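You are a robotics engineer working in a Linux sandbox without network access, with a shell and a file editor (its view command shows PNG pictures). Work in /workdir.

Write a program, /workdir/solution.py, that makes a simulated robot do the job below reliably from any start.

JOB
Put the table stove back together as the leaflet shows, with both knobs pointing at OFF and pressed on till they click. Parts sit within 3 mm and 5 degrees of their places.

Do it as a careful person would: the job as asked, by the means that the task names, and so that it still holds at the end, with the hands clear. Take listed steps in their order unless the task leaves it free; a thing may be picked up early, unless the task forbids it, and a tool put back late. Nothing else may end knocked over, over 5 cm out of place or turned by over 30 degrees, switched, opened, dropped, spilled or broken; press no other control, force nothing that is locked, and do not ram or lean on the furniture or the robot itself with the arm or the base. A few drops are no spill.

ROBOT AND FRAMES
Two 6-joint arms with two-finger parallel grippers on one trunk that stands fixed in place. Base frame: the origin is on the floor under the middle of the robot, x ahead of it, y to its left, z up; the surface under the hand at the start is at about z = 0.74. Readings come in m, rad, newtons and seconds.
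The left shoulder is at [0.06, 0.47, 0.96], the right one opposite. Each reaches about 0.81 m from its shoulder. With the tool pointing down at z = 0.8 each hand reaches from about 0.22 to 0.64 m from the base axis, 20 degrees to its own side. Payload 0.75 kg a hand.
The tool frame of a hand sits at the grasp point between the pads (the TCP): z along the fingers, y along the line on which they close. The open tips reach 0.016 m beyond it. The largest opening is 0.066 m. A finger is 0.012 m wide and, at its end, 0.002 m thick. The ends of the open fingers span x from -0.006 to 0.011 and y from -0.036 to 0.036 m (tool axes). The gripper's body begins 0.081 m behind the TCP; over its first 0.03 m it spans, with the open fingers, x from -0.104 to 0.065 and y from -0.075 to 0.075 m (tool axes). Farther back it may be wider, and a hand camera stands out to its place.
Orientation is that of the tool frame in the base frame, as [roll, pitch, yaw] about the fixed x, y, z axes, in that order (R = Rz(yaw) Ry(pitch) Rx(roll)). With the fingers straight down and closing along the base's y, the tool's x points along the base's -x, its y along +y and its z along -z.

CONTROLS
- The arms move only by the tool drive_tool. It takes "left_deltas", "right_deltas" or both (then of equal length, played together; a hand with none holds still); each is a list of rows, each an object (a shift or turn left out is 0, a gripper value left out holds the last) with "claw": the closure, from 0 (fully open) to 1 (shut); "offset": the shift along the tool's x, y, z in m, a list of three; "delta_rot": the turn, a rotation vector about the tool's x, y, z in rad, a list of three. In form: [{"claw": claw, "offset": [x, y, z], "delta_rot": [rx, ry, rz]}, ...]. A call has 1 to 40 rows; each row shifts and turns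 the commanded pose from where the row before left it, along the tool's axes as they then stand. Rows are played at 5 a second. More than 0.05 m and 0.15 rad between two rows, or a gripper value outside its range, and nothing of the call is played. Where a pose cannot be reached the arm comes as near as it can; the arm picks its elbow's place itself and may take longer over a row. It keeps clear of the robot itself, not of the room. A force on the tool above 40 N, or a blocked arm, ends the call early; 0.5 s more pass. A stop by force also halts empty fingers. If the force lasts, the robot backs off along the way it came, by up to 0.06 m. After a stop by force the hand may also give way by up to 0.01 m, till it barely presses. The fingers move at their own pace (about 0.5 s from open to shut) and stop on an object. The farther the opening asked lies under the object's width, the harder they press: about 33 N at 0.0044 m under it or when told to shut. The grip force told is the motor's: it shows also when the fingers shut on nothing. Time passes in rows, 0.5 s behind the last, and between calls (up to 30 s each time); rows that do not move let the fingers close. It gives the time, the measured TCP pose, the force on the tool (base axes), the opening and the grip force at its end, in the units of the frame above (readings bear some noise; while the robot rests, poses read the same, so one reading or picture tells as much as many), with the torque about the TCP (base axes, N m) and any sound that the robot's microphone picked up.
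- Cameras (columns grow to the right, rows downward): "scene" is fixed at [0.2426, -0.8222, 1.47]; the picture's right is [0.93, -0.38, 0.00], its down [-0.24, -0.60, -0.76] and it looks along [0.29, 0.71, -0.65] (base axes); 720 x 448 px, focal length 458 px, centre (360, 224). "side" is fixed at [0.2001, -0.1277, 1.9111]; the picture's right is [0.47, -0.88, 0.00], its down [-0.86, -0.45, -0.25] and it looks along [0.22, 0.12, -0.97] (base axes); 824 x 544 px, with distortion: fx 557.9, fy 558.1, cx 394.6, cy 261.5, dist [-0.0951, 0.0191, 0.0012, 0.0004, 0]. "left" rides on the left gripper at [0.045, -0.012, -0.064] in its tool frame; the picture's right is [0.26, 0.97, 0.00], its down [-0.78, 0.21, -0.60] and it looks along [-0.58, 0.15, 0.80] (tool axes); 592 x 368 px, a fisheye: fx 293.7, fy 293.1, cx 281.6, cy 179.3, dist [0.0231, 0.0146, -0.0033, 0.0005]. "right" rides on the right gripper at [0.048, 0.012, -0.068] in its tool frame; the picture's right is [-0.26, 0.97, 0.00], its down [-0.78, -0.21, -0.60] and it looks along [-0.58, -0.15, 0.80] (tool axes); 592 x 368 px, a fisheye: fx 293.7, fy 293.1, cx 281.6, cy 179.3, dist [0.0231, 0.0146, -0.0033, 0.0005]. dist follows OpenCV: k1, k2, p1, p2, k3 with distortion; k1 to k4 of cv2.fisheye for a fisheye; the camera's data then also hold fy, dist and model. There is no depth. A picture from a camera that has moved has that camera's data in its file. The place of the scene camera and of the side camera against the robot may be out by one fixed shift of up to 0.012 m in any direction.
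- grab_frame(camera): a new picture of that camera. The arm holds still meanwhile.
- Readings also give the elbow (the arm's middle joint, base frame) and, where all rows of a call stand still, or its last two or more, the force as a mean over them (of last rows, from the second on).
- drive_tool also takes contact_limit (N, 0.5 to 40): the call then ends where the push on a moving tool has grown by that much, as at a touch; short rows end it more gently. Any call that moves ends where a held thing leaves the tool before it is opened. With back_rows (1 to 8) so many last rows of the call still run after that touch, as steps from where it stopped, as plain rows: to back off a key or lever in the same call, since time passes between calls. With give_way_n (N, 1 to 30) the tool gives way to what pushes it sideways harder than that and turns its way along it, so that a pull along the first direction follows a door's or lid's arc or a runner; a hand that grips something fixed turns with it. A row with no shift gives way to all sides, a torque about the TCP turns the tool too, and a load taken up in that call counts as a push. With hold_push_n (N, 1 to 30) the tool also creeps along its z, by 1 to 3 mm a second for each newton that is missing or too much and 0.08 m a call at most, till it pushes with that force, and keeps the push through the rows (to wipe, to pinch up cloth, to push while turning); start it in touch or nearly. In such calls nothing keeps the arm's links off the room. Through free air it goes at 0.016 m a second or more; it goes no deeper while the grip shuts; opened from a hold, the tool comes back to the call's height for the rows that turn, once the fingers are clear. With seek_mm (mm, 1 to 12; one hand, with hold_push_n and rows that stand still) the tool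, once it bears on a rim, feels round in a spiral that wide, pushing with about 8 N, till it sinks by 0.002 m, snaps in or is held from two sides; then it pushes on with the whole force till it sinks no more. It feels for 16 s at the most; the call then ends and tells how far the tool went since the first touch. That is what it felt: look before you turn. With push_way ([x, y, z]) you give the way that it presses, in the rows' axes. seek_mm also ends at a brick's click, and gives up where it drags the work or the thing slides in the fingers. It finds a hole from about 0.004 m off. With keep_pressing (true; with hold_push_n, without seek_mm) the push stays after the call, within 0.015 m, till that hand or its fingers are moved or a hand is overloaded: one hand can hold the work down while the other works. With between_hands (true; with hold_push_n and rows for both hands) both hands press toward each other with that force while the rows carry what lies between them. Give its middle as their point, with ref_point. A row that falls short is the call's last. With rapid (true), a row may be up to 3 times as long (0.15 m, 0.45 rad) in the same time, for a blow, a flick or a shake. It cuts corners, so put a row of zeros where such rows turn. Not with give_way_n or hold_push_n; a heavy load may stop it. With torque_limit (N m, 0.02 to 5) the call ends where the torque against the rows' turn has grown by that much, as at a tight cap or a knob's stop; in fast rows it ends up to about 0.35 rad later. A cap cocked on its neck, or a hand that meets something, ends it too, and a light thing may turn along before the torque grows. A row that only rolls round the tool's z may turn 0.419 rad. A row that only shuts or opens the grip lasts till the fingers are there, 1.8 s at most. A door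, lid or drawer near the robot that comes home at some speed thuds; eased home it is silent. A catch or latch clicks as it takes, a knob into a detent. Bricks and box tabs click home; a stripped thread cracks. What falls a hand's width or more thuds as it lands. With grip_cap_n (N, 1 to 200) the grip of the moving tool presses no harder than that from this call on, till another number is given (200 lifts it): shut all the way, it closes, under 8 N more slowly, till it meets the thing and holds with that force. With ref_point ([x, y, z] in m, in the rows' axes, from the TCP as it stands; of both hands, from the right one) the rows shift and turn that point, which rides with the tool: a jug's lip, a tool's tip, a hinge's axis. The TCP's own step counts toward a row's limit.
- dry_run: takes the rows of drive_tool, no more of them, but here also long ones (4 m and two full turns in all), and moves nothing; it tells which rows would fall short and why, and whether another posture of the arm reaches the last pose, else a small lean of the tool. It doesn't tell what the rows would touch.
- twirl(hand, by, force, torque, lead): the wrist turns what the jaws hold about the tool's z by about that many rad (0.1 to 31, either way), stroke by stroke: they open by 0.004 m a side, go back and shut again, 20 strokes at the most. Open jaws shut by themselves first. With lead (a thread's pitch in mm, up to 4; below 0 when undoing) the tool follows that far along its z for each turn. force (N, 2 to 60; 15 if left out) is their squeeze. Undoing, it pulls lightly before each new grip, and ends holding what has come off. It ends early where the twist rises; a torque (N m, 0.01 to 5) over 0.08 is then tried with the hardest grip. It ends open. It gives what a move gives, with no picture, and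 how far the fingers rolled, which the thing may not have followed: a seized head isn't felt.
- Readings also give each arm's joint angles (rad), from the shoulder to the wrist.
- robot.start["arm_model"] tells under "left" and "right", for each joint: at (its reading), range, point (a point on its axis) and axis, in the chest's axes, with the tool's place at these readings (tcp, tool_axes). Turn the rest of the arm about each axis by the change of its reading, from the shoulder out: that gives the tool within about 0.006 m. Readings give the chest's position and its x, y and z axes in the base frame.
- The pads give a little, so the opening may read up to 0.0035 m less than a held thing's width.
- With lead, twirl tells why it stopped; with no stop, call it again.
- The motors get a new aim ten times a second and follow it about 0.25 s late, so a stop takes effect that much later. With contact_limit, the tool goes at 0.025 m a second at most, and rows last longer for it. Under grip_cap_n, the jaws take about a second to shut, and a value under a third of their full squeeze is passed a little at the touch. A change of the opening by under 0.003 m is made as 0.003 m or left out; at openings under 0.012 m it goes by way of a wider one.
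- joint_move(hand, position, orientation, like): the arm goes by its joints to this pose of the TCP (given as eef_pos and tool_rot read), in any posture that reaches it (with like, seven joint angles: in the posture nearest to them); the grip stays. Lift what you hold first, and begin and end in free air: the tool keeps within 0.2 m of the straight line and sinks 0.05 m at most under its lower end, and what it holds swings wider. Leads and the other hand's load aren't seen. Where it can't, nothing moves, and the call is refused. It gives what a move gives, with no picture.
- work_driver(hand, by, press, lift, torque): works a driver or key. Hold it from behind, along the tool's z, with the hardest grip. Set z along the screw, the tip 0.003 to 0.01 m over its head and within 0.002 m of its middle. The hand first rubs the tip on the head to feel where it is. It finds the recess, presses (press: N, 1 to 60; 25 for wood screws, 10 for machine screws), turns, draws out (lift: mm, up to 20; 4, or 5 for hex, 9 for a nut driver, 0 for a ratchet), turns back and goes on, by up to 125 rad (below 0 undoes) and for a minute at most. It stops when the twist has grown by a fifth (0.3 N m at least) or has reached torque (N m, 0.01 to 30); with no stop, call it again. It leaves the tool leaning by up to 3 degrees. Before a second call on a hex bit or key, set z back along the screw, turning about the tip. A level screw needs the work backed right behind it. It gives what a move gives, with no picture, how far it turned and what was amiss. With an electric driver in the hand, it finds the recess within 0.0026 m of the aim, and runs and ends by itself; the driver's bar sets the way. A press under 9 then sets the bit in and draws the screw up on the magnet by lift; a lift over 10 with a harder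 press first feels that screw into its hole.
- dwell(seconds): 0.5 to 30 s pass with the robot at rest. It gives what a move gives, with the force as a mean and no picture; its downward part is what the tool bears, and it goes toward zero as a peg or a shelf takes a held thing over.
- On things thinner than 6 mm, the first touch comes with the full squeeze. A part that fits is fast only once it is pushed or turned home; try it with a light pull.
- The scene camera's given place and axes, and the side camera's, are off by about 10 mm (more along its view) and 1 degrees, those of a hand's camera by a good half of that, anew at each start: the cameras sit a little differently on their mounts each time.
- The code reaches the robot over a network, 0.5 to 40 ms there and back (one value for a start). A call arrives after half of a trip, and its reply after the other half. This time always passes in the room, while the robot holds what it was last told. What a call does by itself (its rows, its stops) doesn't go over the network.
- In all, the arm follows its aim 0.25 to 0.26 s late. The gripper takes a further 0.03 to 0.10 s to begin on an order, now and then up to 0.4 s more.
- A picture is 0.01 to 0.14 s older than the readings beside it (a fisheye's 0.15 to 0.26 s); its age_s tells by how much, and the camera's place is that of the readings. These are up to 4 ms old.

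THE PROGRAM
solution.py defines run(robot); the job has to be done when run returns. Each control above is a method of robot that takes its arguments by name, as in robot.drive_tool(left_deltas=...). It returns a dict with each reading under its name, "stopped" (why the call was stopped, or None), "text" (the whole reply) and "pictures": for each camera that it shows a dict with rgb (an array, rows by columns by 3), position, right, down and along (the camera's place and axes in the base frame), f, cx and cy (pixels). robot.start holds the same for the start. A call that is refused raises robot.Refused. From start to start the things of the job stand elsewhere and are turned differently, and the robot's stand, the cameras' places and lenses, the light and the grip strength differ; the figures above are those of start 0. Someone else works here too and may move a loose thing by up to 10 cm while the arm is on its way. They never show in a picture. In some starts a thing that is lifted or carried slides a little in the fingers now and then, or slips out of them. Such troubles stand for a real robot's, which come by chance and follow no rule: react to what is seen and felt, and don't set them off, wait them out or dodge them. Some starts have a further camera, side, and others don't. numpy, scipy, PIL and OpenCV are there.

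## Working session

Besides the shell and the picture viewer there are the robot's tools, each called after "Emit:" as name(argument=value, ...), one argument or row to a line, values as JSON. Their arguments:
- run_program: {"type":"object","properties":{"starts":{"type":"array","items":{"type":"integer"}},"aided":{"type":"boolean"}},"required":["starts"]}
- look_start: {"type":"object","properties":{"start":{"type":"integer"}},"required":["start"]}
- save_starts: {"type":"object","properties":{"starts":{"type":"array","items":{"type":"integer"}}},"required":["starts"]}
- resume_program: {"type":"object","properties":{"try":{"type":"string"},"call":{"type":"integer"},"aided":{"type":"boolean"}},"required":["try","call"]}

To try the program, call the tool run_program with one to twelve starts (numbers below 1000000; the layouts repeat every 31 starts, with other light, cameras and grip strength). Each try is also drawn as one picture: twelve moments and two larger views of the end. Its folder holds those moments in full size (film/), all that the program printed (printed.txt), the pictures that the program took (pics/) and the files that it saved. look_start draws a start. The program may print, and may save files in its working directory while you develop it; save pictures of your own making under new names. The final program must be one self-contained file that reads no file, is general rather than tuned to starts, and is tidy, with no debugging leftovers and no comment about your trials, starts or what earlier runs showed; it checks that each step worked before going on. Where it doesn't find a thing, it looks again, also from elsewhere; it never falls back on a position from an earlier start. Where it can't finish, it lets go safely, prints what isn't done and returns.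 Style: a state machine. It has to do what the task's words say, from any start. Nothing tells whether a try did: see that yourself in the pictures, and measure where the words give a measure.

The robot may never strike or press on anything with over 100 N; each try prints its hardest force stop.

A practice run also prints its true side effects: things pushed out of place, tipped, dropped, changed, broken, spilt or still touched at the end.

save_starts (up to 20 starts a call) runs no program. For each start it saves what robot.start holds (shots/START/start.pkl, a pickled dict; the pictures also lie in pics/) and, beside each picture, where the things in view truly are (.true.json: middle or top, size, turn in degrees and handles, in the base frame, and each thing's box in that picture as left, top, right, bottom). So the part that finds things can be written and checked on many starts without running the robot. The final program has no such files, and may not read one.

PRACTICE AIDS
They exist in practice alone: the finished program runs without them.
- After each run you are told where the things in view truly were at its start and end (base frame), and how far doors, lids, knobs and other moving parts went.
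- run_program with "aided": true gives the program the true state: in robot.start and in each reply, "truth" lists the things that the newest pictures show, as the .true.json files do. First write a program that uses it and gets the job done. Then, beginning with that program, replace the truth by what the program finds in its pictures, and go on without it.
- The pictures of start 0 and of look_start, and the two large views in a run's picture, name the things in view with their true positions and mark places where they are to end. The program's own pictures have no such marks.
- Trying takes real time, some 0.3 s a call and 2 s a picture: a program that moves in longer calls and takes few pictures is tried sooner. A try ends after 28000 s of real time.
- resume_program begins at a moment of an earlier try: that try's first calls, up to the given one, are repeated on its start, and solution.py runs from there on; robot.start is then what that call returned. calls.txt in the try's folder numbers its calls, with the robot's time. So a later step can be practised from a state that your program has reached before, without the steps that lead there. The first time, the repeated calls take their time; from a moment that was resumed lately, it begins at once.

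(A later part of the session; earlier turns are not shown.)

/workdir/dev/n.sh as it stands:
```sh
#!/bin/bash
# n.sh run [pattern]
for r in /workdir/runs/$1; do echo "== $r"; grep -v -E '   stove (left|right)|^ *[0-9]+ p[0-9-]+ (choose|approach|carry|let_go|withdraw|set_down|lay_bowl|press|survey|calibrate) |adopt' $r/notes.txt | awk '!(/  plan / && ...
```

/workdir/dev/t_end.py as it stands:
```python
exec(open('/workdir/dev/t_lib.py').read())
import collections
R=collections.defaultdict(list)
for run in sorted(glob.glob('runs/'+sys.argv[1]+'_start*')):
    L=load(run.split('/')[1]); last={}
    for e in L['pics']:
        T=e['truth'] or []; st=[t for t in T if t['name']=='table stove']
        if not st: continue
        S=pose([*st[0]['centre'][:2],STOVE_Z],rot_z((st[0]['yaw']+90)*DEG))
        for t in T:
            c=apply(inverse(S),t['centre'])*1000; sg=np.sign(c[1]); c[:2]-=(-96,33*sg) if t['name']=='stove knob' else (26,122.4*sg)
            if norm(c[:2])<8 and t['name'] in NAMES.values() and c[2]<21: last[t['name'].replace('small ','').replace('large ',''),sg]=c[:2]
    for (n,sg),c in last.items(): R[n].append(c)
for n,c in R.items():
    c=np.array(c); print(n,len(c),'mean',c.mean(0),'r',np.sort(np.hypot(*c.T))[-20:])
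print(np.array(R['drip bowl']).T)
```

Emit:
run_program(
  starts=[31,32,34,35,36,37,38,39,40,42,43,44],
  aided=true,
)

```text
start 31: the program ran to its end; ended at 775 s after 525 calls; force stops 0; side effects: none; picture: runs/032_start31/film.png
truly, at the start (base frame, m): table stove middle [0.51, 0.0, 0.782], turned -90.0 degrees; drip bowl middle [0.346, 0.429, 0.757], turned 95.0 degrees; pan support middle [0.583, 0.42, 0.767], turned 115.0 degrees; small burner middle [0.328, 0.196, 0.768], turned -175.0 degrees; small burner cap middle [0.281, 0.108, 0.755], turned -98.0 degrees; drip bowl middle [0.37, -0.42, 0.757], turned 103.0 degrees; pan support middle [0.645, -0.341, 0.767], turned -179.0 degrees; large burner middle [0.308, -0.199, 0.768], turned -23.0 degrees; large burner cap middle [0.315, -0.09, 0.755], turned -90.0 degrees; stove knob middle [0.315, 0.031, 0.762], turned -125.0 degrees; stove knob middle [0.315, -0.031, 0.762], turned -55.0 degrees; narrow white board middle [0.315, 0.0, 0.744], turned -90.0 degrees; long grey board middle [0.488, -0.358, 0.744], turned -90.0 degrees; long white board middle [0.462, 0.403, 0.744], turned -97.0 degrees
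truly, at the end (base frame, m): table stove middle [0.51, 0.0, 0.782], turned -90.0 degrees; drip bowl middle [0.536, 0.122, 0.8], turned -3.0 degrees; pan support middle [0.536, 0.122, 0.827], turned 46.0 degrees; small burner middle [0.536, 0.122, 0.805], turned -145.0 degrees; small burner cap middle [0.536, 0.122, 0.826], turned -5.0 degrees; drip bowl middle [0.535, -0.121, 0.8], turned 5.0 degrees; pan support middle [0.535, -0.123, 0.827], turned -135.0 degrees; large burner middle [0.536, -0.122, 0.805], turned -63.0 degrees; large burner cap middle [0.536, -0.123, 0.826], turned -120.0 degrees; stove knob middle [0.414, 0.033, 0.824], turned -90.0 degrees; stove knob middle [0.414, -0.033, 0.824], turned -90.0 degrees; long white board middle [0.462, 0.403, 0.744], turned -97.0 degrees; white cake box right front ear middle [0.361, 0.65, 0.741], turned to -0.0 degrees (shut 90.0, open 0.0); long grey board middle [0.488, -0.358, 0.744], turned -90.0 degrees; white cake box right side middle [0.468, 0.65, 0.741], turned to -0.0 degrees (shut 90.0, open 0.0); folded orange t-shirt middle [0.605, -0.574, 0.771], turned -89.0 degrees
truly, parts that move: white cake box right side turns from 90 (shut) to 0 (open) degrees: -0 at the start, -0 to -0 on the way, -0 at the end; white cake box right front ear turns from 90 (shut) to 0 (open) degrees: -0 at the start, -0 to -0 on the way, -0 at the end; white cake box inner wall turns from 90 (shut) to 0 (open) degrees: -0 at the start, -0 to -0 on the way, -0 at the end; white cake box right back ear turns from 90 (shut) to 0 (open) degrees: 0 at the start, 0 to 0 on the way, 0 at the end; white cake box right lid wing turns from 90 (shut) to 0 (open) degrees: 0 at the start, 0 to 0 on the way, 0 at the end
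tries [2, 2, 1, 1, 1, 1, 1, 1, 1, 1] cpu 71

start 32: the program ran to its end; ended at 952 s after 634 calls; force stops 0; side effects: none; picture: runs/032_start32/film.png
truly, at the start (base frame, m): table stove middle [0.56, 0.0, 0.782], turned -90.0 degrees; drip bowl middle [0.364, 0.4, 0.757], turned -98.0 degrees; pan support middle [0.641, 0.361, 0.767], turned 2.0 degrees; small burner middle [0.325, 0.242, 0.76], turned 127.0 degrees; small burner cap middle [0.348, 0.137, 0.755], turned -19.0 degrees; drip bowl middle [0.41, -0.365, 0.757], turned -90.0 degrees; pan support middle [0.642, -0.352, 0.767], turned -91.0 degrees; large burner middle [0.391, -0.234, 0.763], turned -135.0 degrees; large burner cap middle [0.371, -0.086, 0.755], turned -89.0 degrees; stove knob middle [0.368, 0.035, 0.762], turned -124.0 degrees; stove knob middle [0.37, -0.027, 0.762], turned -54.0 degrees; narrow white board middle [0.369, 0.004, 0.744], turned -89.0 degrees; long white board middle [0.509, 0.381, 0.744], turned -88.0 degrees; long grey board middle [0.51, -0.365, 0.744], turned -90.0 degrees
truly, at the end (base frame, m): table stove middle [0.56, 0.0, 0.782], turned -90.0 degrees; drip bowl middle [0.585, 0.122, 0.8], turned 116.0 degrees; pan support middle [0.586, 0.123, 0.827], turned -44.0 degrees; small burner middle [0.586, 0.122, 0.805], turned -104.0 degrees; small burner cap middle [0.586, 0.123, 0.826], turned -59.0 degrees; drip bowl middle [0.586, -0.12, 0.8], turned -175.0 degrees; pan support middle [0.585, -0.122, 0.827], turned -47.0 degrees; large burner middle [0.586, -0.122, 0.805], turned -76.0 degrees; large burner cap middle [0.585, -0.122, 0.826], turned -88.0 degrees; stove knob middle [0.464, 0.033, 0.824], turned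 -90.0 degrees; stove knob middle [0.464, -0.033, 0.824], turned -90.0 degrees; white cake box right front ear middle [0.411, 0.649, 0.741], turned to -0.0 degrees (shut 90.0, open 0.0); long white board middle [0.509, 0.381, 0.744], turned -88.0 degrees; long grey board middle [0.512, -0.363, 0.744], turned -91.0 degrees; white cake box right side middle [0.518, 0.649, 0.741], turned to -0.0 degrees (shut 90.0, open 0.0); white cake box inner wall middle [0.358, 0.76, 0.741], turned to -0.0 degrees (shut 90.0, open 0.0)
truly, parts that move: white cake box right side turns from 90 (shut) to 0 (open) degrees: -0 at the start, -0 to -0 on the way, -0 at the end; white cake box right front ear turns from 90 (shut) to 0 (open) degrees: -0 at the start, -0 to -0 on the way, -0 at the end; white cake box inner wall turns from 90 (shut) to 0 (open) degrees: -0 at the start, -0 to -0 on the way, -0 at the end; white cake box right back ear turns from 90 (shut) to 0 (open) degrees: 0 at the start, 0 to 0 on the way, 0 at the end; white cake box right lid wing turns from 90 (shut) to 0 (open) degrees: 0 at the start, 0 to 0 on the way, 0 at the end
left pan support: stopped in row 5 (left hand): the held thing left the tool; the commanded pose is now the measured one
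tries [2, 3, 1, 1, 1, 1, 2, 1, 1, 1] cpu 83

start 34: the program ran to its end; ended at 873 s after 584 calls; force stops 0; side effects: none; picture: runs/032_start34/film.png
truly, at the start (base frame, m): table stove middle [0.56, 0.0, 0.782], turned -90.0 degrees; drip bowl middle [0.398, 0.449, 0.757], turned 95.0 degrees; pan support middle [0.594, 0.458, 0.767], turned -95.0 degrees; small burner middle [0.338, 0.235, 0.76], turned -15.0 degrees; small burner cap middle [0.314, 0.14, 0.751], turned -68.0 degrees; drip bowl middle [0.41, -0.365, 0.757], turned -90.0 degrees; pan support middle [0.598, -0.365, 0.767], turned -45.0 degrees; large burner middle [0.368, -0.198, 0.768], turned 88.0 degrees; large burner cap middle [0.365, -0.09, 0.755], turned -90.0 degrees; stove knob middle [0.365, 0.031, 0.762], turned -125.0 degrees; stove knob middle [0.365, -0.031, 0.762], turned -55.0 degrees; narrow white board middle [0.365, 0.0, 0.744], turned -90.0 degrees; long white board middle [0.509, 0.384, 0.744], turned -85.0 degrees
truly, at the end (base frame, m): table stove middle [0.56, 0.0, 0.782], turned -90.0 degrees; drip bowl middle [0.587, 0.122, 0.8], turned -4.0 degrees; pan support middle [0.588, 0.122, 0.827], turned -136.0 degrees; small burner middle [0.586, 0.122, 0.805], turned -145.0 degrees; small burner cap middle [0.585, 0.122, 0.826], turned 77.0 degrees; drip bowl middle [0.585, -0.121, 0.8], turned -115.0 degrees; pan support middle [0.586, -0.121, 0.827], turned -45.0 degrees; large burner middle [0.586, -0.122, 0.805], turned 118.0 degrees; large burner cap middle [0.585, -0.122, 0.826], turned -110.0 degrees; stove knob middle [0.464, 0.033, 0.824], turned -90.0 degrees; stove knob middle [0.464, -0.033, 0.824], turned -89.0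 degrees; white cake box right front ear middle [0.411, 0.649, 0.741], turned to -0.0 degrees (shut 90.0, open 0.0); long grey board middle [0.51, -0.365, 0.744], turned -90.0 degrees; long white board middle [0.509, 0.384, 0.744], turned -85.0 degrees; white cake box right side middle [0.518, 0.649, 0.741], turned to -0.0 degrees (shut 90.0, open 0.0); white cake box inner wall middle [0.358, 0.76, 0.741], turned to -0.0 degrees (shut 90.0, open 0.0)
truly, parts that move: white cake box right side turns from 90 (shut) to 0 (open) degrees: -0 at the start, -0 to -0 on the way, -0 at the end; white cake box right front ear turns from 90 (shut) to 0 (open) degrees: -0 at the start, -0 to -0 on the way, -0 at the end; white cake box inner wall turns from 90 (shut) to 0 (open) degrees: -0 at the start, -0 to -0 on the way, -0 at the end; white cake box right back ear turns from 90 (shut) to 0 (open) degrees: 0 at the start, 0 to 0 on the way, 0 at the end; white cake box front wall turns from 90 (shut) to 0 (open) degrees: -0 at the start, -0 to -0 on the way, -0 at the end; white cake box right lid wing turns from 90 (shut) to 0 (open) degrees: 0 at the start, 0 to 0 on the way, 0 at the end
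left small burner: stopped in row 6 (left hand): the held thing left the tool; the commanded pose is now the measured one
tries [2, 2, 3, 1, 1, 1, 1, 1, 1, 1] cpu 75

start 35: the program ran to its end; ended at 803 s after 526 calls; force stops 0; side effects: none; picture: runs/032_start35/film.png
truly, at the start (base frame, m): table stove middle [0.551, -0.085, 0.782], turned -90.0 degrees; drip bowl middle [0.341, 0.306, 0.757], turned -174.0 degrees; pan support middle [0.627, 0.313, 0.767], turned 28.0 degrees; small burner middle [0.359, 0.109, 0.768], turned 71.0 degrees; small burner cap middle [0.365, -0.01, 0.755], turned -90.0 degrees; drip bowl middle [0.443, -0.479, 0.757], turned -85.0 degrees; pan support middle [0.63, -0.461, 0.767], turned -40.0 degrees; large burner middle [0.361, -0.284, 0.768], turned 85.0 degrees; large burner cap middle [0.365, -0.19, 0.755], turned -90.0 degrees; stove knob middle [0.365, -0.069, 0.762], turned -125.0 degrees; stove knob middle [0.365, -0.131, 0.762], turned -55.0 degrees; narrow white board middle [0.365, -0.1, 0.744], turned -90.0 degrees; long white board middle [0.489, 0.28, 0.744], turned -90.0 degrees; long grey board middle [0.543, -0.469, 0.744], turned -85.0 degrees
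truly, at the end (base frame, m): table stove middle [0.551, -0.085, 0.782], turned -90.0 degrees; drip bowl middle [0.578, 0.036, 0.8], turned -46.0 degrees; pan support middle [0.576, 0.037, 0.827], turned -46.0 degrees; small burner middle [0.577, 0.037, 0.805], turned -27.0 degrees; small burner cap middle [0.577, 0.038, 0.826], turned -141.0 degrees; drip bowl middle [0.575, -0.206, 0.8], turned -146.0 degrees; pan support middle [0.575, -0.207, 0.827], turned 43.0 degrees; large burner middle [0.576, -0.208, 0.805], turned 64.0 degrees; large burner cap middle [0.575, -0.208, 0.826], turned -110.0 degrees; stove knob middle [0.455, -0.052, 0.824], turned -90.0 degrees; stove knob middle [0.455, -0.118, 0.824], turned -90.0 degrees; white cake box right front ear middle [0.411, 0.549, 0.741], turned to -0.0 degrees (shut 90.0, open 0.0); white cake box inner wall middle [0.358, 0.66, 0.741], turned to -0.0 degrees (shut 90.0, open 0.0); white cake box wall top middle [0.385, 0.66, 0.741], turned to -0.0 degrees (shut 90.0, open 0.0); white cake box front wall middle [0.413, 0.66, 0.741], turned to -0.0 degrees (shut 90.0, open 0.0); white cake box right side middle [0.518, 0.549, 0.741], turned to -0.0 degrees (shut 90.0, open 0.0)
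truly, parts that move: white cake box right side turns from 90 (shut) to 0 (open) degrees: -0 at the start, -0 to -0 on the way, -0 at the end; white cake box right back ear turns from 90 (shut) to 0 (open) degrees: 0 at the start, 0 to 0 on the way, 0 at the end; white cake box right front ear turns from 90 (shut) to 0 (open) degrees: -0 at the start, -0 to -0 on the way, -0 at the end; white cake box inner wall turns from 90 (shut) to 0 (open) degrees: -0 at the start, -0 to -0 on the way, -0 at the end; white cake box wall top turns from 90 (shut) to 0 (open) degrees: -0 at the start, -0 to -0 on the way, -0 at the end; white cake box front wall turns from 90 (shut) to 0 (open) degrees: -0 at the start, -0 to -0 on the way, -0 at the end; white cake box right lid wing turns from 90 (shut) to 0 (open) degrees: 0 at the start, 0 to 0 on the way, 0 at the end
tries [2, 2, 1, 1, 2, 1, 1, 1, 1, 1] cpu 69

start 36: the program ran to its end; ended at 792 s after 533 calls; force stops 0; side effects: none; picture: runs/032_start36/film.png
truly, at the start (base frame, m): table stove middle [0.56, 0.0, 0.782], turned -90.0 degrees; drip bowl middle [0.405, 0.396, 0.757], turned -87.0 degrees; pan support middle [0.637, 0.466, 0.766], turned -17.0 degrees; small burner middle [0.361, 0.196, 0.768], turned 84.0 degrees; small burner cap middle [0.348, 0.127, 0.755], turned -84.0 degrees; drip bowl middle [0.373, -0.428, 0.757], turned 179.0 degrees; pan support middle [0.598, -0.365, 0.767], turned -45.0 degrees; large burner middle [0.345, -0.237, 0.763], turned -11.0 degrees; large burner cap middle [0.365, -0.09, 0.755], turned -90.0 degrees; stove knob middle [0.365, 0.031, 0.762], turned -125.0 degrees; stove knob middle [0.365, -0.031, 0.762], turned -55.0 degrees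; narrow white board middle [0.365, 0.0, 0.744], turned -90.0 degrees; long white board middle [0.505, 0.4, 0.744], turned -87.0 degrees; long grey board middle [0.51, -0.365, 0.744], turned -90.0 degrees
truly, at the end (base frame, m): table stove middle [0.56, 0.0, 0.782], turned -90.0 degrees; drip bowl middle [0.586, 0.123, 0.8], turned -34.0 degrees; pan support middle [0.586, 0.123, 0.827], turned -45.0 degrees; small burner middle [0.586, 0.122, 0.805], turned 54.0 degrees; small burner cap middle [0.586, 0.122, 0.826], turned -104.0 degrees; drip bowl middle [0.586, -0.12, 0.8], turned 70.0 degrees; pan support middle [0.585, -0.122, 0.827], turned -45.0 degrees; large burner middle [0.586, -0.122, 0.805], turned 75.0 degrees; large burner cap middle [0.586, -0.122, 0.826], turned -110.0 degrees; stove knob middle [0.464, 0.033, 0.824], turned -91.0 degrees; stove knob middle [0.464, -0.033, 0.824], turned -90.0 degrees; white cake box right front ear middle [0.411, 0.65, 0.741], turned to -0.0 degrees (shut 90.0, open 0.0); long white board middle [0.505, 0.4, 0.744], turned -87.0 degrees; long grey board middle [0.511, -0.365, 0.744], turned -90.0 degrees; white cake box right side middle [0.518, 0.65, 0.741], turned to -0.0 degrees (shut 90.0, open 0.0); white cake box inner wall middle [0.358, 0.76, 0.741], turned to -0.0 degrees (shut 90.0, open 0.0)
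truly, parts that move: white cake box right side turns from 90 (shut) to 0 (open) degrees: -0 at the start, -0 to -0 on the way, -0 at the end; white cake box right back ear turns from 90 (shut) to 0 (open) degrees: 0 at the start, 0 to 0 on the way, 0 at the end; white cake box right front ear turns from 90 (shut) to 0 (open) degrees: -0 at the start, -0 to -0 on the way, -0 at the end; white cake box inner wall turns from 90 (shut) to 0 (open) degrees: -0 at the start, -0 to -0 on the way, -0 at the end; white cake box front wall turns from 90 (shut) to 0 (open) degrees: -0 at the start, -0 to -0 on the way, -0 at the end; white cake box right lid wing turns from 90 (shut) to 0 (open) degrees: 0 at the start, 0 to 0 on the way, 0 at the end
tries [2, 2, 1, 1, 1, 1, 1, 1, 1, 1] cpu 72

start 37: the program ran to its end; ended at 874 s after 585 calls; force stops 0; side effects: none; picture: runs/032_start37/film.png
truly, at the start (base frame, m): table stove middle [0.51, 0.015, 0.782], turned -90.0 degrees; drip bowl middle [0.388, 0.378, 0.757], turned -91.0 degrees; pan support middle [0.659, 0.412, 0.765], turned 87.0 degrees; small burner middle [0.312, 0.241, 0.76], turned -41.0 degrees; small burner cap middle [0.305, 0.087, 0.755], turned -88.0 degrees; drip bowl middle [0.385, -0.374, 0.757], turned -87.0 degrees; pan support middle [0.572, -0.363, 0.767], turned -42.0 degrees; large burner middle [0.315, -0.173, 0.768], turned -88.0 degrees; large burner cap middle [0.312, -0.093, 0.755], turned -88.0 degrees; stove knob middle [0.307, 0.028, 0.762], turned -123.0 degrees; stove knob middle [0.31, -0.034, 0.762], turned -53.0 degrees; narrow white board middle [0.309, -0.003, 0.744], turned -88.0 degrees; long grey board middle [0.485, -0.368, 0.744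], turned -87.0 degrees; long white board middle [0.488, 0.377, 0.744], turned -91.0 degrees
truly, at the end (base frame, m): table stove middle [0.51, 0.015, 0.782], turned -90.0 degrees; drip bowl middle [0.536, 0.137, 0.8], turned 85.0 degrees; pan support middle [0.535, 0.137, 0.827], turned 46.0 degrees; small burner middle [0.536, 0.137, 0.805], turned -155.0 degrees; small burner cap middle [0.536, 0.137, 0.826], turned -38.0 degrees; drip bowl middle [0.535, -0.105, 0.8], turned -146.0 degrees; pan support middle [0.535, -0.106, 0.827], turned -45.0 degrees; large burner middle [0.535, -0.107, 0.805], turned -107.0 degrees; large burner cap middle [0.535, -0.107, 0.826], turned -108.0 degrees; stove knob middle [0.414, 0.049, 0.824], turned -90.0 degrees; stove knob middle [0.414, -0.017, 0.824], turned -90.0 degrees; white cake box right front ear middle [0.361, 0.65, 0.741], turned to -0.0 degrees (shut 90.0, open 0.0); long white board middle [0.488, 0.377, 0.744], turned -91.0 degrees; long grey board middle [0.485, -0.368, 0.744], turned -87.0 degrees; white cake box right side middle [0.468, 0.65, 0.741], turned to -0.0 degrees (shut 90.0, open 0.0); white cake box inner wall middle [0.308, 0.76, 0.741], turned to -0.0 degrees (shut 90.0, open 0.0)
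truly, parts that move: white cake box right side turns from 90 (shut) to 0 (open) degrees: -0 at the start, -0 to -0 on the way, -0 at the end; white cake box right back ear turns from 90 (shut) to 0 (open) degrees: 0 at the start, 0 to 0 on the way, 0 at the end; white cake box right front ear turns from 90 (shut) to 0 (open) degrees: -0 at the start, -0 to -0 on the way, -0 at the end; white cake box inner wall turns from 90 (shut) to 0 (open) degrees: -0 at the start, -0 to -0 on the way, -0 at the end; white cake box right lid wing turns from 90 (shut) to 0 (open) degrees: 0 at the start, 0 to 0 on the way, 0 at the end
tries [2, 2, 1, 1, 1, 1, 1, 1, 1, 1] cpu 78

start 38: the program ran to its end; ended at 867 s after 603 calls; force stops 0; side effects: none; picture: runs/032_start38/film.png
truly, at the start (base frame, m): table stove middle [0.56, 0.0, 0.782], turned -90.0 degrees; drip bowl middle [0.373, 0.369, 0.757], turned -53.0 degrees; pan support middle [0.653, 0.408, 0.766], turned -68.0 degrees; small burner middle [0.333, 0.182, 0.768], turned 83.0 degrees; small burner cap middle [0.341, 0.094, 0.755], turned -177.0 degrees; drip bowl middle [0.372, -0.435, 0.757], turned 6.0 degrees; pan support middle [0.598, -0.365, 0.767], turned -45.0 degrees; large burner middle [0.34, -0.206, 0.768], turned -3.0 degrees; large burner cap middle [0.418, -0.301, 0.755], turned -105.0 degrees; stove knob middle [0.365, 0.031, 0.762], turned -125.0 degrees; stove knob middle [0.365, -0.031, 0.762], turned -55.0 degrees; narrow white board middle [0.365, 0.0, 0.744], turned -90.0 degrees; long grey board middle [0.51, -0.365, 0.744], turned -90.0 degrees; long white board middle [0.501, 0.373, 0.744], turned -87.0 degrees
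truly, at the end (base frame, m): table stove middle [0.56, 0.0, 0.782], turned -90.0 degrees; drip bowl middle [0.586, 0.121, 0.8], turned 43.0 degrees; pan support middle [0.586, 0.123, 0.827], turned -135.0 degrees; small burner middle [0.586, 0.122, 0.805], turned 47.0 degrees; small burner cap middle [0.585, 0.123, 0.826], turned 111.0 degrees; drip bowl middle [0.585, -0.122, 0.8], turned 94.0 degrees; pan support middle [0.585, -0.123, 0.827], turned -45.0 degrees; large burner middle [0.586, -0.122, 0.805], turned 38.0 degrees; large burner cap middle [0.585, -0.122, 0.826], turned 144.0 degrees; stove knob middle [0.464, 0.033, 0.824], turned -90.0 degrees; stove knob middle [0.464, -0.033, 0.824], turned -90.0 degrees; white cake box right front ear middle [0.411, 0.649, 0.741], turned to -0.0 degrees (shut 90.0, open 0.0); long grey board middle [0.51, -0.365, 0.744], turned -90.0 degrees; long white board middle [0.501, 0.373, 0.744], turned -87.0 degrees; white cake box right side middle [0.518, 0.649, 0.741], turned to -0.0 degrees (shut 90.0, open 0.0); white cake box inner wall middle [0.358, 0.76, 0.741], turned to -0.0 degrees (shut 90.0, open 0.0)
truly, parts that move: white cake box right side turns from 90 (shut) to 0 (open) degrees: -0 at the start, -0 to -0 on the way, -0 at the end; white cake box right back ear turns from 90 (shut) to 0 (open) degrees: 0 at the start, 0 to 0 on the way, 0 at the end; white cake box right front ear turns from 90 (shut) to 0 (open) degrees: -0 at the start, -0 to -0 on the way, -0 at the end; white cake box inner wall turns from 90 (shut) to 0 (open) degrees: -0 at the start, -0 to -0 on the way, -0 at the end; white cake box right lid wing turns from 90 (shut) to 0 (open) degrees: 0 at the start, 0 to 0 on the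 way, 0 at the end
right large cap: stopped in row 6 (right hand): the held thing left the tool; the commanded pose is now the measured one
tries [2, 2, 1, 1, 2, 2, 1, 1, 1, 1] cpu 72

start 39: the program ran to its end; ended at 819 s after 572 calls; force stops 0; side effects: none; picture: runs/032_start39/film.png
truly, at the start (base frame, m): table stove middle [0.56, 0.0, 0.782], turned -90.0 degrees; drip bowl middle [0.372, 0.465, 0.757], turned -108.0 degrees; pan support middle [0.601, 0.399, 0.767], turned -46.0 degrees; small burner middle [0.333, 0.178, 0.768], turned -11.0 degrees; small burner cap middle [0.373, 0.098, 0.755], turned -73.0 degrees; drip bowl middle [0.362, -0.377, 0.757], turned -105.0 degrees; pan support middle [0.598, -0.365, 0.767], turned -45.0 degrees; large burner middle [0.378, -0.24, 0.765], turned 4.0 degrees; large burner cap middle [0.365, -0.09, 0.755], turned -90.0 degrees; stove knob middle [0.365, 0.031, 0.762], turned -125.0 degrees; stove knob middle [0.365, -0.031, 0.762], turned -55.0 degrees; narrow white board middle [0.365, 0.0, 0.744], turned -90.0 degrees; long white board middle [0.513, 0.401, 0.744], turned -91.0 degrees; long grey board middle [0.51, -0.365, 0.744], turned -90.0 degrees
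truly, at the end (base frame, m): table stove middle [0.56, 0.0, 0.782], turned -90.0 degrees; drip bowl middle [0.587, 0.123, 0.8], turned 164.0 degrees; pan support middle [0.586, 0.122, 0.827], turned -45.0 degrees; small burner middle [0.585, 0.122, 0.805], turned 45.0 degrees; small burner cap middle [0.585, 0.123, 0.826], turned -73.0 degrees; drip bowl middle [0.585, -0.122, 0.8], turned -55.0 degrees; pan support middle [0.585, -0.122, 0.827], turned 46.0 degrees; large burner middle [0.586, -0.122, 0.805], turned 121.0 degrees; large burner cap middle [0.586, -0.122, 0.826], turned -101.0 degrees; stove knob middle [0.464, 0.033, 0.824], turned -91.0 degrees; stove knob middle [0.464, -0.033, 0.824], turned -90.0 degrees; white cake box right front ear middle [0.411, 0.649, 0.741], turned to -0.0 degrees (shut 90.0, open 0.0); long grey board middle [0.51, -0.365, 0.744], turned -90.0 degrees; long white board middle [0.513, 0.4, 0.744], turned -91.0 degrees; white cake box right side middle [0.518, 0.649, 0.741], turned to -0.0 degrees (shut 90.0, open 0.0); white cake box inner wall middle [0.358, 0.76, 0.741], turned to -0.0 degrees (shut 90.0, open 0.0)
truly, parts that move: white cake box right side turns from 90 (shut) to 0 (open) degrees: -0 at the start, -0 to -0 on the way, -0 at the end; white cake box right back ear turns from 90 (shut) to 0 (open) degrees: 0 at the start, 0 to 0 on the way, 0 at the end; white cake box right front ear turns from 90 (shut) to 0 (open) degrees: -0 at the start, -0 to -0 on the way, -0 at the end; white cake box inner wall turns from 90 (shut) to 0 (open) degrees: -0 at the start, -0 to -0 on the way, -0 at the end; white cake box wall top turns from 90 (shut) to 0 (open) degrees: -0 at the start, -0 to -0 on the way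, -0 at the end; white cake box right lid wing turns from 90 (shut) to 0 (open) degrees: 0 at the start, 0 to 0 on the way, 0 at the end
tries [2, 2, 1, 1, 1, 1, 1, 1, 1, 1] cpu 72

start 40: the program ran to its end; ended at 909 s after 623 calls; force stops 0; side effects: none; picture: runs/032_start40/film.png
truly, at the start (base frame, m): table stove middle [0.559, 0.003, 0.782], turned -90.0 degrees; drip bowl middle [0.407, 0.428, 0.757], turned 33.0 degrees; pan support middle [0.652, 0.49, 0.765], turned -128.0 degrees; small burner middle [0.321, 0.239, 0.76], turned 153.0 degrees; small burner cap middle [0.341, 0.13, 0.755], turned -150.0 degrees; drip bowl middle [0.41, -0.365, 0.757], turned -90.0 degrees; pan support middle [0.598, -0.365, 0.767], turned -45.0 degrees; large burner middle [0.365, -0.238, 0.76], turned -74.0 degrees; large burner cap middle [0.352, -0.087, 0.755], turned -93.0 degrees; stove knob middle [0.36, 0.034, 0.762], turned -128.0 degrees; stove knob middle [0.356, -0.028, 0.762], turned -58.0 degrees; narrow white board middle [0.358, 0.003, 0.744], turned -93.0 degrees; long white board middle [0.533, 0.398, 0.744], turned -89.0 degrees; long grey board middle [0.51, -0.365, 0.744], turned -90.0 degrees
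truly, at the end (base frame, m): table stove middle [0.559, 0.003, 0.782], turned -90.0 degrees; drip bowl middle [0.587, 0.125, 0.8], turned -95.0 degrees; pan support middle [0.585, 0.125, 0.827], turned -136.0 degrees; small burner middle [0.586, 0.125, 0.805], turned -166.0 degrees; small burner cap middle [0.586, 0.124, 0.826], turned -170.0 degrees; drip bowl middle [0.583, -0.12, 0.8], turned -121.0 degrees; pan support middle [0.582, -0.119, 0.827], turned -46.0 degrees; large burner middle [0.583, -0.119, 0.805], turned -34.0 degrees; large burner cap middle [0.583, -0.12, 0.826], turned -133.0 degrees; stove knob middle [0.463, 0.037, 0.824], turned -90.0 degrees; stove knob middle [0.462, -0.029, 0.824], turned -89.0 degrees; white cake box right front ear middle [0.411, 0.649, 0.741], turned to -0.0 degrees (shut 90.0, open 0.0); long grey board middle [0.51, -0.365, 0.744], turned -90.0 degrees; long white board middle [0.533, 0.398, 0.744], turned -89.0 degrees; white cake box right side middle [0.518, 0.649, 0.741], turned to -0.0 degrees (shut 90.0, open 0.0); white cake box inner wall middle [0.358, 0.76, 0.741], turned to -0.0 degrees (shut 90.0, open 0.0)
truly, parts that move: white cake box right side turns from 90 (shut) to 0 (open) degrees: -0 at the start, -0 to -0 on the way, -0 at the end; white cake box right back ear turns from 90 (shut) to 0 (open) degrees: 0 at the start, 0 to 0 on the way, 0 at the end; white cake box right front ear turns from 90 (shut) to 0 (open) degrees: -0 at the start, -0 to -0 on the way, -0 at the end; white cake box inner wall turns from 90 (shut) to 0 (open) degrees: -0 at the start, -0 to -0 on the way, -0 at the end; white cake box right lid wing turns from 90 (shut) to 0 (open) degrees: 0 at the start, 0 to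 0 on the way, 0 at the end; white cake box back wall turns from 90 (shut) to 0 (open) degrees: 0 at the start, 0 to 0 on the way, 0 at the end
tries [2, 5, 2, 1, 1, 1, 1, 1, 1, 1] cpu 73

start 42: the program ran to its end; ended at 885 s after 610 calls; force stops 0; side effects: none; picture: runs/032_start42/film.png
truly, at the start (base frame, m): table stove middle [0.56, 0.0, 0.782], turned -90.0 degrees; drip bowl middle [0.394, 0.447, 0.757], turned -103.0 degrees; pan support middle [0.626, 0.474, 0.767], turned -108.0 degrees; small burner middle [0.342, 0.253, 0.76], turned -131.0 degrees; small burner cap middle [0.366, 0.097, 0.755], turned -91.0 degrees; drip bowl middle [0.359, -0.413, 0.757], turned -108.0 degrees; pan support middle [0.598, -0.365, 0.767], turned -45.0 degrees; large burner middle [0.354, -0.195, 0.768], turned 50.0 degrees; large burner cap middle [0.364, -0.083, 0.755], turned -91.0 degrees; stove knob middle [0.366, 0.038, 0.762], turned -126.0 degrees; stove knob middle [0.365, -0.024, 0.762], turned -56.0 degrees; narrow white board middle [0.365, 0.007, 0.744], turned -91.0 degrees; long grey board middle [0.51, -0.365, 0.744], turned -90.0 degrees; long white board middle [0.526, 0.403, 0.744], turned -93.0 degrees
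truly, at the end (base frame, m): table stove middle [0.56, 0.0, 0.782], turned -90.0 degrees; drip bowl middle [0.587, 0.122, 0.8], turned 145.0 degrees; pan support middle [0.585, 0.122, 0.827], turned -135.0 degrees; small burner middle [0.586, 0.123, 0.805], turned 35.0 degrees; small burner cap middle [0.585, 0.123, 0.826], turned -71.0 degrees; drip bowl middle [0.585, -0.121, 0.8], turned 155.0 degrees; pan support middle [0.585, -0.122, 0.827], turned -46.0 degrees; large burner middle [0.586, -0.122, 0.805], turned -3.0 degrees; large burner cap middle [0.586, -0.122, 0.826], turned -101.0 degrees; stove knob middle [0.464, 0.033, 0.824], turned -90.0 degrees; stove knob middle [0.464, -0.033, 0.824], turned -90.0 degrees; white cake box right front ear middle [0.411, 0.65, 0.741], turned to -0.0 degrees (shut 90.0, open 0.0); long grey board middle [0.51, -0.365, 0.744], turned -90.0 degrees; long white board middle [0.526, 0.403, 0.744], turned -93.0 degrees; white cake box right side middle [0.518, 0.65, 0.741], turned to -0.0 degrees (shut 90.0, open 0.0); white cake box inner wall middle [0.358, 0.76, 0.741], turned to -0.0 degrees (shut 90.0, open 0.0)
truly, parts that move: white cake box right side turns from 90 (shut) to 0 (open) degrees: -0 at the start, -0 to -0 on the way, -0 at the end; white cake box right back ear turns from 90 (shut) to 0 (open) degrees: 0 at the start, 0 to 0 on the way, 0 at the end; white cake box right front ear turns from 90 (shut) to 0 (open) degrees: -0 at the start, -0 to -0 on the way, -0 at the end; white cake box inner wall turns from 90 (shut) to 0 (open) degrees: -0 at the start, -0 to -0 on the way, -0 at the end; white cake box right lid wing turns from 90 (shut) to 0 (open) degrees: 0 at the start, 0 to 0 on the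 way, 0 at the end
tries [2, 2, 2, 1, 1, 1, 1, 1, 1, 1] cpu 78

start 43: the program ran to its end; ended at 771 s after 526 calls; force stops 0; side effects: none; picture: runs/032_start43/film.png
truly, at the start (base frame, m): table stove middle [0.56, 0.0, 0.782], turned -90.0 degrees; drip bowl middle [0.446, 0.376, 0.757], turned -88.0 degrees; pan support middle [0.704, 0.41, 0.766], turned 47.0 degrees; small burner middle [0.381, 0.194, 0.768], turned 92.0 degrees; small burner cap middle [0.376, 0.105, 0.755], turned 163.0 degrees; drip bowl middle [0.364, -0.346, 0.757], turned 106.0 degrees; pan support middle [0.598, -0.365, 0.767], turned -45.0 degrees; large burner middle [0.365, -0.2, 0.768], turned 22.0 degrees; large burner cap middle [0.365, -0.09, 0.755], turned -90.0 degrees; stove knob middle [0.365, 0.031, 0.762], turned -125.0 degrees; stove knob middle [0.365, -0.031, 0.762], turned -55.0 degrees; narrow white board middle [0.365, 0.0, 0.744], turned -90.0 degrees; long grey board middle [0.51, -0.365, 0.744], turned -90.0 degrees
truly, at the end (base frame, m): table stove middle [0.56, 0.0, 0.782], turned -90.0 degrees; drip bowl middle [0.586, 0.122, 0.8], turned -65.0 degrees; pan support middle [0.585, 0.122, 0.827], turned 45.0 degrees; small burner middle [0.586, 0.122, 0.805], turned 61.0 degrees; small burner cap middle [0.586, 0.122, 0.826], turned 153.0 degrees; drip bowl middle [0.586, -0.122, 0.8], turned 9.0 degrees; pan support middle [0.585, -0.122, 0.827], turned -45.0 degrees; large burner middle [0.586, -0.122, 0.805], turned -28.0 degrees; large burner cap middle [0.586, -0.122, 0.826], turned -110.0 degrees; stove knob middle [0.464, 0.033, 0.824], turned -90.0 degrees; stove knob middle [0.464, -0.033, 0.824],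 turned -90.0 degrees; white cake box right front ear middle [0.411, 0.649, 0.741], turned to -0.0 degrees (shut 90.0, open 0.0); long grey board middle [0.51, -0.365, 0.744], turned -90.0 degrees; long white board middle [0.546, 0.379, 0.744], turned -88.0 degrees; white cake box right side middle [0.518, 0.649, 0.741], turned to -0.0 degrees (shut 90.0, open 0.0); white cake box inner wall middle [0.358, 0.76, 0.741], turned to -0.0 degrees (shut 90.0, open 0.0)
truly, parts that move: white cake box right side turns from 90 (shut) to 0 (open) degrees: -0 at the start, -0 to -0 on the way, -0 at the end; white cake box right front ear turns from 90 (shut) to 0 (open) degrees: -0 at the start, -0 to -0 on the way, -0 at the end; white cake box inner wall turns from 90 (shut) to 0 (open) degrees: -0 at the start, -0 to -0 on the way, -0 at the end; white cake box right back ear turns from 90 (shut) to 0 (open) degrees: 0 at the start, 0 to 0 on the way, 0 at the end; white cake box right lid wing turns from 90 (shut) to 0 (open) degrees: 0 at the start, 0 to 0 on the way, 0 at the end; white cake box back wall turns from 90 (shut) to 0 (open) degrees: 0 at the start, 0 to 0 on the way, 0 at the end
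tries [2, 2, 1, 1, 1, 1, 1, 1, 1, 1] cpu 70

start 44: the program ran to its end; ended at 856 s after 594 calls; force stops 0; side effects: none; picture: runs/032_start44/film.png
truly, at the start (base frame, m): table stove middle [0.56, 0.0, 0.782], turned -90.0 degrees; drip bowl middle [0.402, 0.391, 0.757], turned -83.0 degrees; pan support middle [0.607, 0.478, 0.767], turned -78.0 degrees; small burner middle [0.358, 0.215, 0.768], turned -6.0 degrees; small burner cap middle [0.355, 0.096, 0.755], turned -91.0 degrees; drip bowl middle [0.371, -0.377, 0.757], turned 97.0 degrees; pan support middle [0.598, -0.365, 0.767], turned -45.0 degrees; large burner middle [0.338, -0.187, 0.768], turned 170.0 degrees; large burner cap middle [0.353, -0.084, 0.755], turned -91.0 degrees; stove knob middle [0.354, 0.037, 0.762], turned -126.0 degrees; stove knob middle [0.354, -0.025, 0.762], turned -56.0 degrees; narrow white board middle [0.354, 0.006, 0.744], turned -91.0 degrees; long grey board middle [0.51, -0.365, 0.744], turned -90.0 degrees; long white board middle [0.501, 0.404, 0.744], turned -83.0 degrees
truly, at the end (base frame, m): table stove middle [0.56, 0.0, 0.782], turned -90.0 degrees; drip bowl middle [0.587, 0.122, 0.8], turned -125.0 degrees; pan support middle [0.587, 0.121, 0.827], turned -135.0 degrees; small burner middle [0.586, 0.121, 0.805], turned 51.0 degrees; small burner cap middle [0.586, 0.121, 0.826], turned -51.0 degrees; drip bowl middle [0.585, -0.12, 0.8], turned 65.0 degrees; pan support middle [0.586, -0.123, 0.827], turned -45.0 degrees; large burner middle [0.586, -0.123, 0.805], turned 116.0 degrees; large burner cap middle [0.586, -0.123, 0.826], turned -99.0 degrees; stove knob middle [0.464, 0.033, 0.824], turned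 -91.0 degrees; stove knob middle [0.464, -0.033, 0.824], turned -90.0 degrees; long white board middle [0.501, 0.404, 0.744], turned -83.0 degrees; white cake box right front ear middle [0.411, 0.649, 0.741], turned to -0.0 degrees (shut 90.0, open 0.0); long grey board middle [0.51, -0.365, 0.744], turned -90.0 degrees; white cake box right side middle [0.518, 0.649, 0.741], turned to -0.0 degrees (shut 90.0, open 0.0); white cake box inner wall middle [0.358, 0.76, 0.741], turned to -0.0 degrees (shut 90.0, open 0.0)
truly, parts that move: white cake box right side turns from 90 (shut) to 0 (open) degrees: -0 at the start, -0 to -0 on the way, -0 at the end; white cake box right back ear turns from 90 (shut) to 0 (open) degrees: 0 at the start, 0 to 0 on the way, 0 at the end; white cake box right front ear turns from 90 (shut) to 0 (open) degrees: -0 at the start, -0 to -0 on the way, -0 at the end; white cake box inner wall turns from 90 (shut) to 0 (open) degrees: -0 at the start, -0 to -0 on the way, -0 at the end; white cake box right lid wing turns from 90 (shut) to 0 (open) degrees: 0 at the start, 0 to 0 on the way, 0 at the end
right large cap: stopped in row 5 (right hand): the held thing left the tool; the commanded pose is now the measured one
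tries [2, 2, 1, 1, 1, 2, 1, 1, 1, 1] cpu 80
```

```bash
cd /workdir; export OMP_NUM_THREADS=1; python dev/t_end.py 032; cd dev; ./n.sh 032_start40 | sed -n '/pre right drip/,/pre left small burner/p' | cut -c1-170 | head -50
```

```text
drip bowl 24 mean [-0.2  0.5] r [0.6 1.1 1.1 1.1 1.1 1.1 1.1 1.2 1.4 1.7 1.7 1.7 1.7 2.  2.1 2.4 2.4 2.4 2.6 2.6]
burner 24 mean [-0.2 -0.1] r [0.4 0.4 0.4 0.4 0.4 0.4 0.4 0.4 0.4 0.4 0.4 0.4 0.6 0.6 1.1 1.1 1.1 1.2 1.4 2. ]
burner cap 24 mean [-0.5 -0. ] r [0.4 0.4 0.4 0.4 0.6 0.6 0.6 0.6 1.1 1.1 1.1 1.1 1.1 1.2 1.2 1.2 1.4 1.7 2.1 2.1]
pan support 24 mean [-0.6  0. ] r [0.6 0.6 0.6 1.1 1.1 1.1 1.1 1.1 1.1 1.1 1.1 1.1 1.2 1.2 1.4 1.7 1.7 2.  2.  3. ]
stove knob 24 mean [-0.   0.2] r [0.  0.  0.  0.  0.  0.  0.  0.  0.  0.  0.  0.  0.  0.  0.  0.  1.  1.  1.  1.4]
[[ 0.  -1.  -1.  -0.   1.  -1.   1.  -2.  -0.  -0.   0.  -1.  -0.  -1.   1.  -1.   2.  -2.   1.  -1.  -0.  -0.   1.  -1. ]
 [-0.4  1.4 -0.4  2.4 -0.4  1.4 -1.4  1.4  0.6  2.4 -0.4  2.4 -1.4  0.4  0.6  0.4 -0.4 -0.6 -0.4  1.4 -0.4  0.4 -0.4  2.4]]
p29 pre right drip bowl s0.74 q0.90/62 at [-148.4 -370.7 -51.9] tilt 0 moved [0.7 -1.2 -2.8]
p29 plan right cost 0.16 lean 25>35 final True
p29 take right drip bowl
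p29 closed 11.8 24 [-0.1 0.3 1.2]
p30 load w 5.3 q0.93/40 [-4.2 0.1 -0. 17. 11.1] TRUE [-0.6 1.5 4.] tilt 28 yaw 4 z -24
p31 load w 5.3 q0.70/31 [0.6 1.5 -2.2 17.1 -21.4] TRUE [-1. -0.9 5.3] tilt 17 yaw -36 z 16
p31 stove q0.95/18 [-0.8 -0.9 -1.4]
p31 end miss [0.8 2. 3.6] w 6.2 far [0.3 1. 0.]
p31 release F [-6.5 -2.3 2.4] [1.8 0. 2.7] [12.1 5.2 -3.5]
p32 stove q0.81/34 [-1.2 -0.4 -1.4]
p32 after q0.91/86 [-2.7 -7.9 4.5] tilt 5.2 yaw -20.0 TRUE [-4.2 -7.6 4.3] tilt 5 yaw -34 z -20
p32 find right drip bowl
p34 slide_bowl right drip bowl
p34 slide [-3.5 -10.2 4.7] [-3. -8.3 11.1] lean 15
p34 slid [1.9 1.6 -1.7] [-4. -1.7 2.2]
p34 slid [5.2 -4.5 8.2] [-12.5 -8.3 9.]
p34 find right drip bowl
p36 slide_bowl right drip bowl
p36 slide [-0.7 -7.9 3.9] [-0.7 -6.7 8.] lean 20
p36 slid [1.1 1.2 0.1] [5.9 2.3 7.5]
p36 slid [3.6 0.9 3.9] [-5.8 -4.4 2.5]
p36 find right drip bowl
p38 check_bowl right drip bowl
p39 bowl q0.78/100 jet q0.73/16 [-1.5 -2.1] [-0.1 -1. -0.3] TRUE [-2.2 -1.6 -0.7] tilt 0 yaw -31 z -17
p39 push cost 0.8 lean 40 way [6. 8.]
p39 push_bowl right drip bowl
p39 pushing -0.9 -10.5 -4.2 -1.6 [-0.2 -1.6 0.2]
p39 check_bowl right drip bowl
p40 bowl q0.76/98 jet q0.73/16 [-0.5 -1.2] [-0.3 -0.7 0.1] TRUE [-1.2 -0.6 -0.7] tilt 0 yaw -31 z -17
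p40 plan left cost 0.37 lean 20>20 final True
p41 pre left small burner s0.02 q0.25/17 at [-237. 235.4 -47.1] tilt 79 moved [3.7 1.8 0.4]
```

```bash
cd /workdir/dev; ./n.sh '032_start*' 'TROUBLE|!!.*(force|thud|block)|NO PLAN|stove now|slide|== ' | cut -c1-150; ./n.sh 032_start34 | sed -n '/pre left small burner/,/pre right large burner/p' | cut -c1-150 | head -50
```

```text
== /workdir/runs/032_start31
== /workdir/runs/032_start32
p27 stove now [0.2 0.2 -0. 0. 0. -1.2]
p57 TROUBLE stopped in row 5 (left hand): the held thing left the tool; the commanded pose is now the measured one
p69 stove now [0.1 -1. 0.2 0. -0. -9.8]
== /workdir/runs/032_start34
p33 TROUBLE stopped in row 6 (left hand): the held thing left the tool; the commanded pose is now the measured one
== /workdir/runs/032_start35
== /workdir/runs/032_start36
== /workdir/runs/032_start37
p61 stove now [-0. -0.2 -0. -0. -0. 2.2]
== /workdir/runs/032_start38
p49 TROUBLE stopped in row 6 (right hand): the held thing left the tool; the commanded pose is now the measured one
== /workdir/runs/032_start39
== /workdir/runs/032_start40
p34 slide_bowl right drip bowl
p34 slide [-3.5 -10.2 4.7] [-3. -8.3 11.1] lean 15
p36 slide_bowl right drip bowl
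p36 slide [-0.7 -7.9 3.9] [-0.7 -6.7 8.] lean 20
== /workdir/runs/032_start42
== /workdir/runs/032_start43
== /workdir/runs/032_start44
p50 TROUBLE stopped in row 5 (right hand): the held thing left the tool; the commanded pose is now the measured one
p33 pre left small burner s0.67 q0.81/60 at [-223. 234. -48.7] tilt 0 moved [-0.1 -1. -0.9]
p33 take left small burner
p33 closed 43.8 27 [0. -0.7 0.7]
p33 !! left stopped in row 6 (left hand): the held thing left the tool; the commanded pose is now the measured one None
p33 TROUBLE stopped in row 6 (left hand): the held thing left the tool; the commanded pose is now the measured one
p33 recover left small burner
p33 find left small burner
p35 plan left cost 1.18 lean 5>75 final False
p36 pre left small burner s0.61 q0.75/50 at [-198.3 249.5 -48.9] tilt 80 moved [-0. 0.3 -1.2]
p36 plan left cost 1.19 lean 5>75 final False
p36 take left small burner
p36 closed 43.8 27 [0.9 -0.4 0.1]
p37 load w 43.8 q0.71/34 [-0.6 0.1 -0.5 2.8 16.9] TRUE [0.9 -0.9 1.2] tilt 80 yaw 12 z -38
p38 load w 43.8 q0.85/40 [-0.4 -1. 0.4 -10.1 -11.] TRUE [1.2 -0.5 0.2] tilt 1 yaw -55 z 18
p38 stove q0.67/44 [0.7 0.1 -0.3]
p38 down [0. -0.2 -0.5] (0.4,-1.2,1.6)F2
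p38 rest [0.1 -0.6 1.8]
p39 stove q0.61/46 [0.5 0.2 -0.5]
p39 after q0.93/63 [0.2 -2.4 0.1] tilt 0.7 yaw -100.2 TRUE [1. -1. -0.5] tilt 0 yaw -55 z 0
p39 plan left cost 0.27 lean 20>20 final True
p40 pre left small burner s0.76 q0.92/68 at [-99.3 189.3 19.6] tilt 0 moved [0.4 1.9 -1.1]
p40 take left small burner
p40 closed 43.8 27 [1.6 -0.9 0.2]
p41 load w 43.8 q0.97/60 [-0.3 -0.6 1. 8. 2.5] TRUE [0.1 0.2 -0.3] tilt 0 yaw -55 z 45
p42 load w 43.8 q0.86/57 [-0.7 0.1 -2.4 -5.1 40.5] TRUE [0.4 -0.8 0.2] tilt 2 yaw -55 z 16
p42 stove q0.96/25 [-0.2 -0. -0.1]
p42 down [0.9 -0.4 1.9] (2.7,0.2,27.2)F2 (2.6,-0.1,26.9)F3
p42 !! left stopped in row 3 (left hand): it sank and bears again, or is held from two sides; the commanded pose is now the measured one None
p42 sought [1.9 -1.1 0.7] [-2.1 2.1 1.9]
p42 rest [0.6 -0. 0.5]
p43 stove q0.96/44 [-0.2 0.1 -0.3]
p43 after q0.86/64 [0.7 0.1 -0.6] tilt 0.1 yaw -39.9 TRUE [0.8 -0.4 -0.5] tilt 0 yaw -55 z -23
p43 plan right cost 0.36 lean 20>20 final True
p44 pre right large burner s0.71 q0.91/50 at [-192.4 -198. -40.3] tilt 1 moved [-0.8 0.9 0.6]
```

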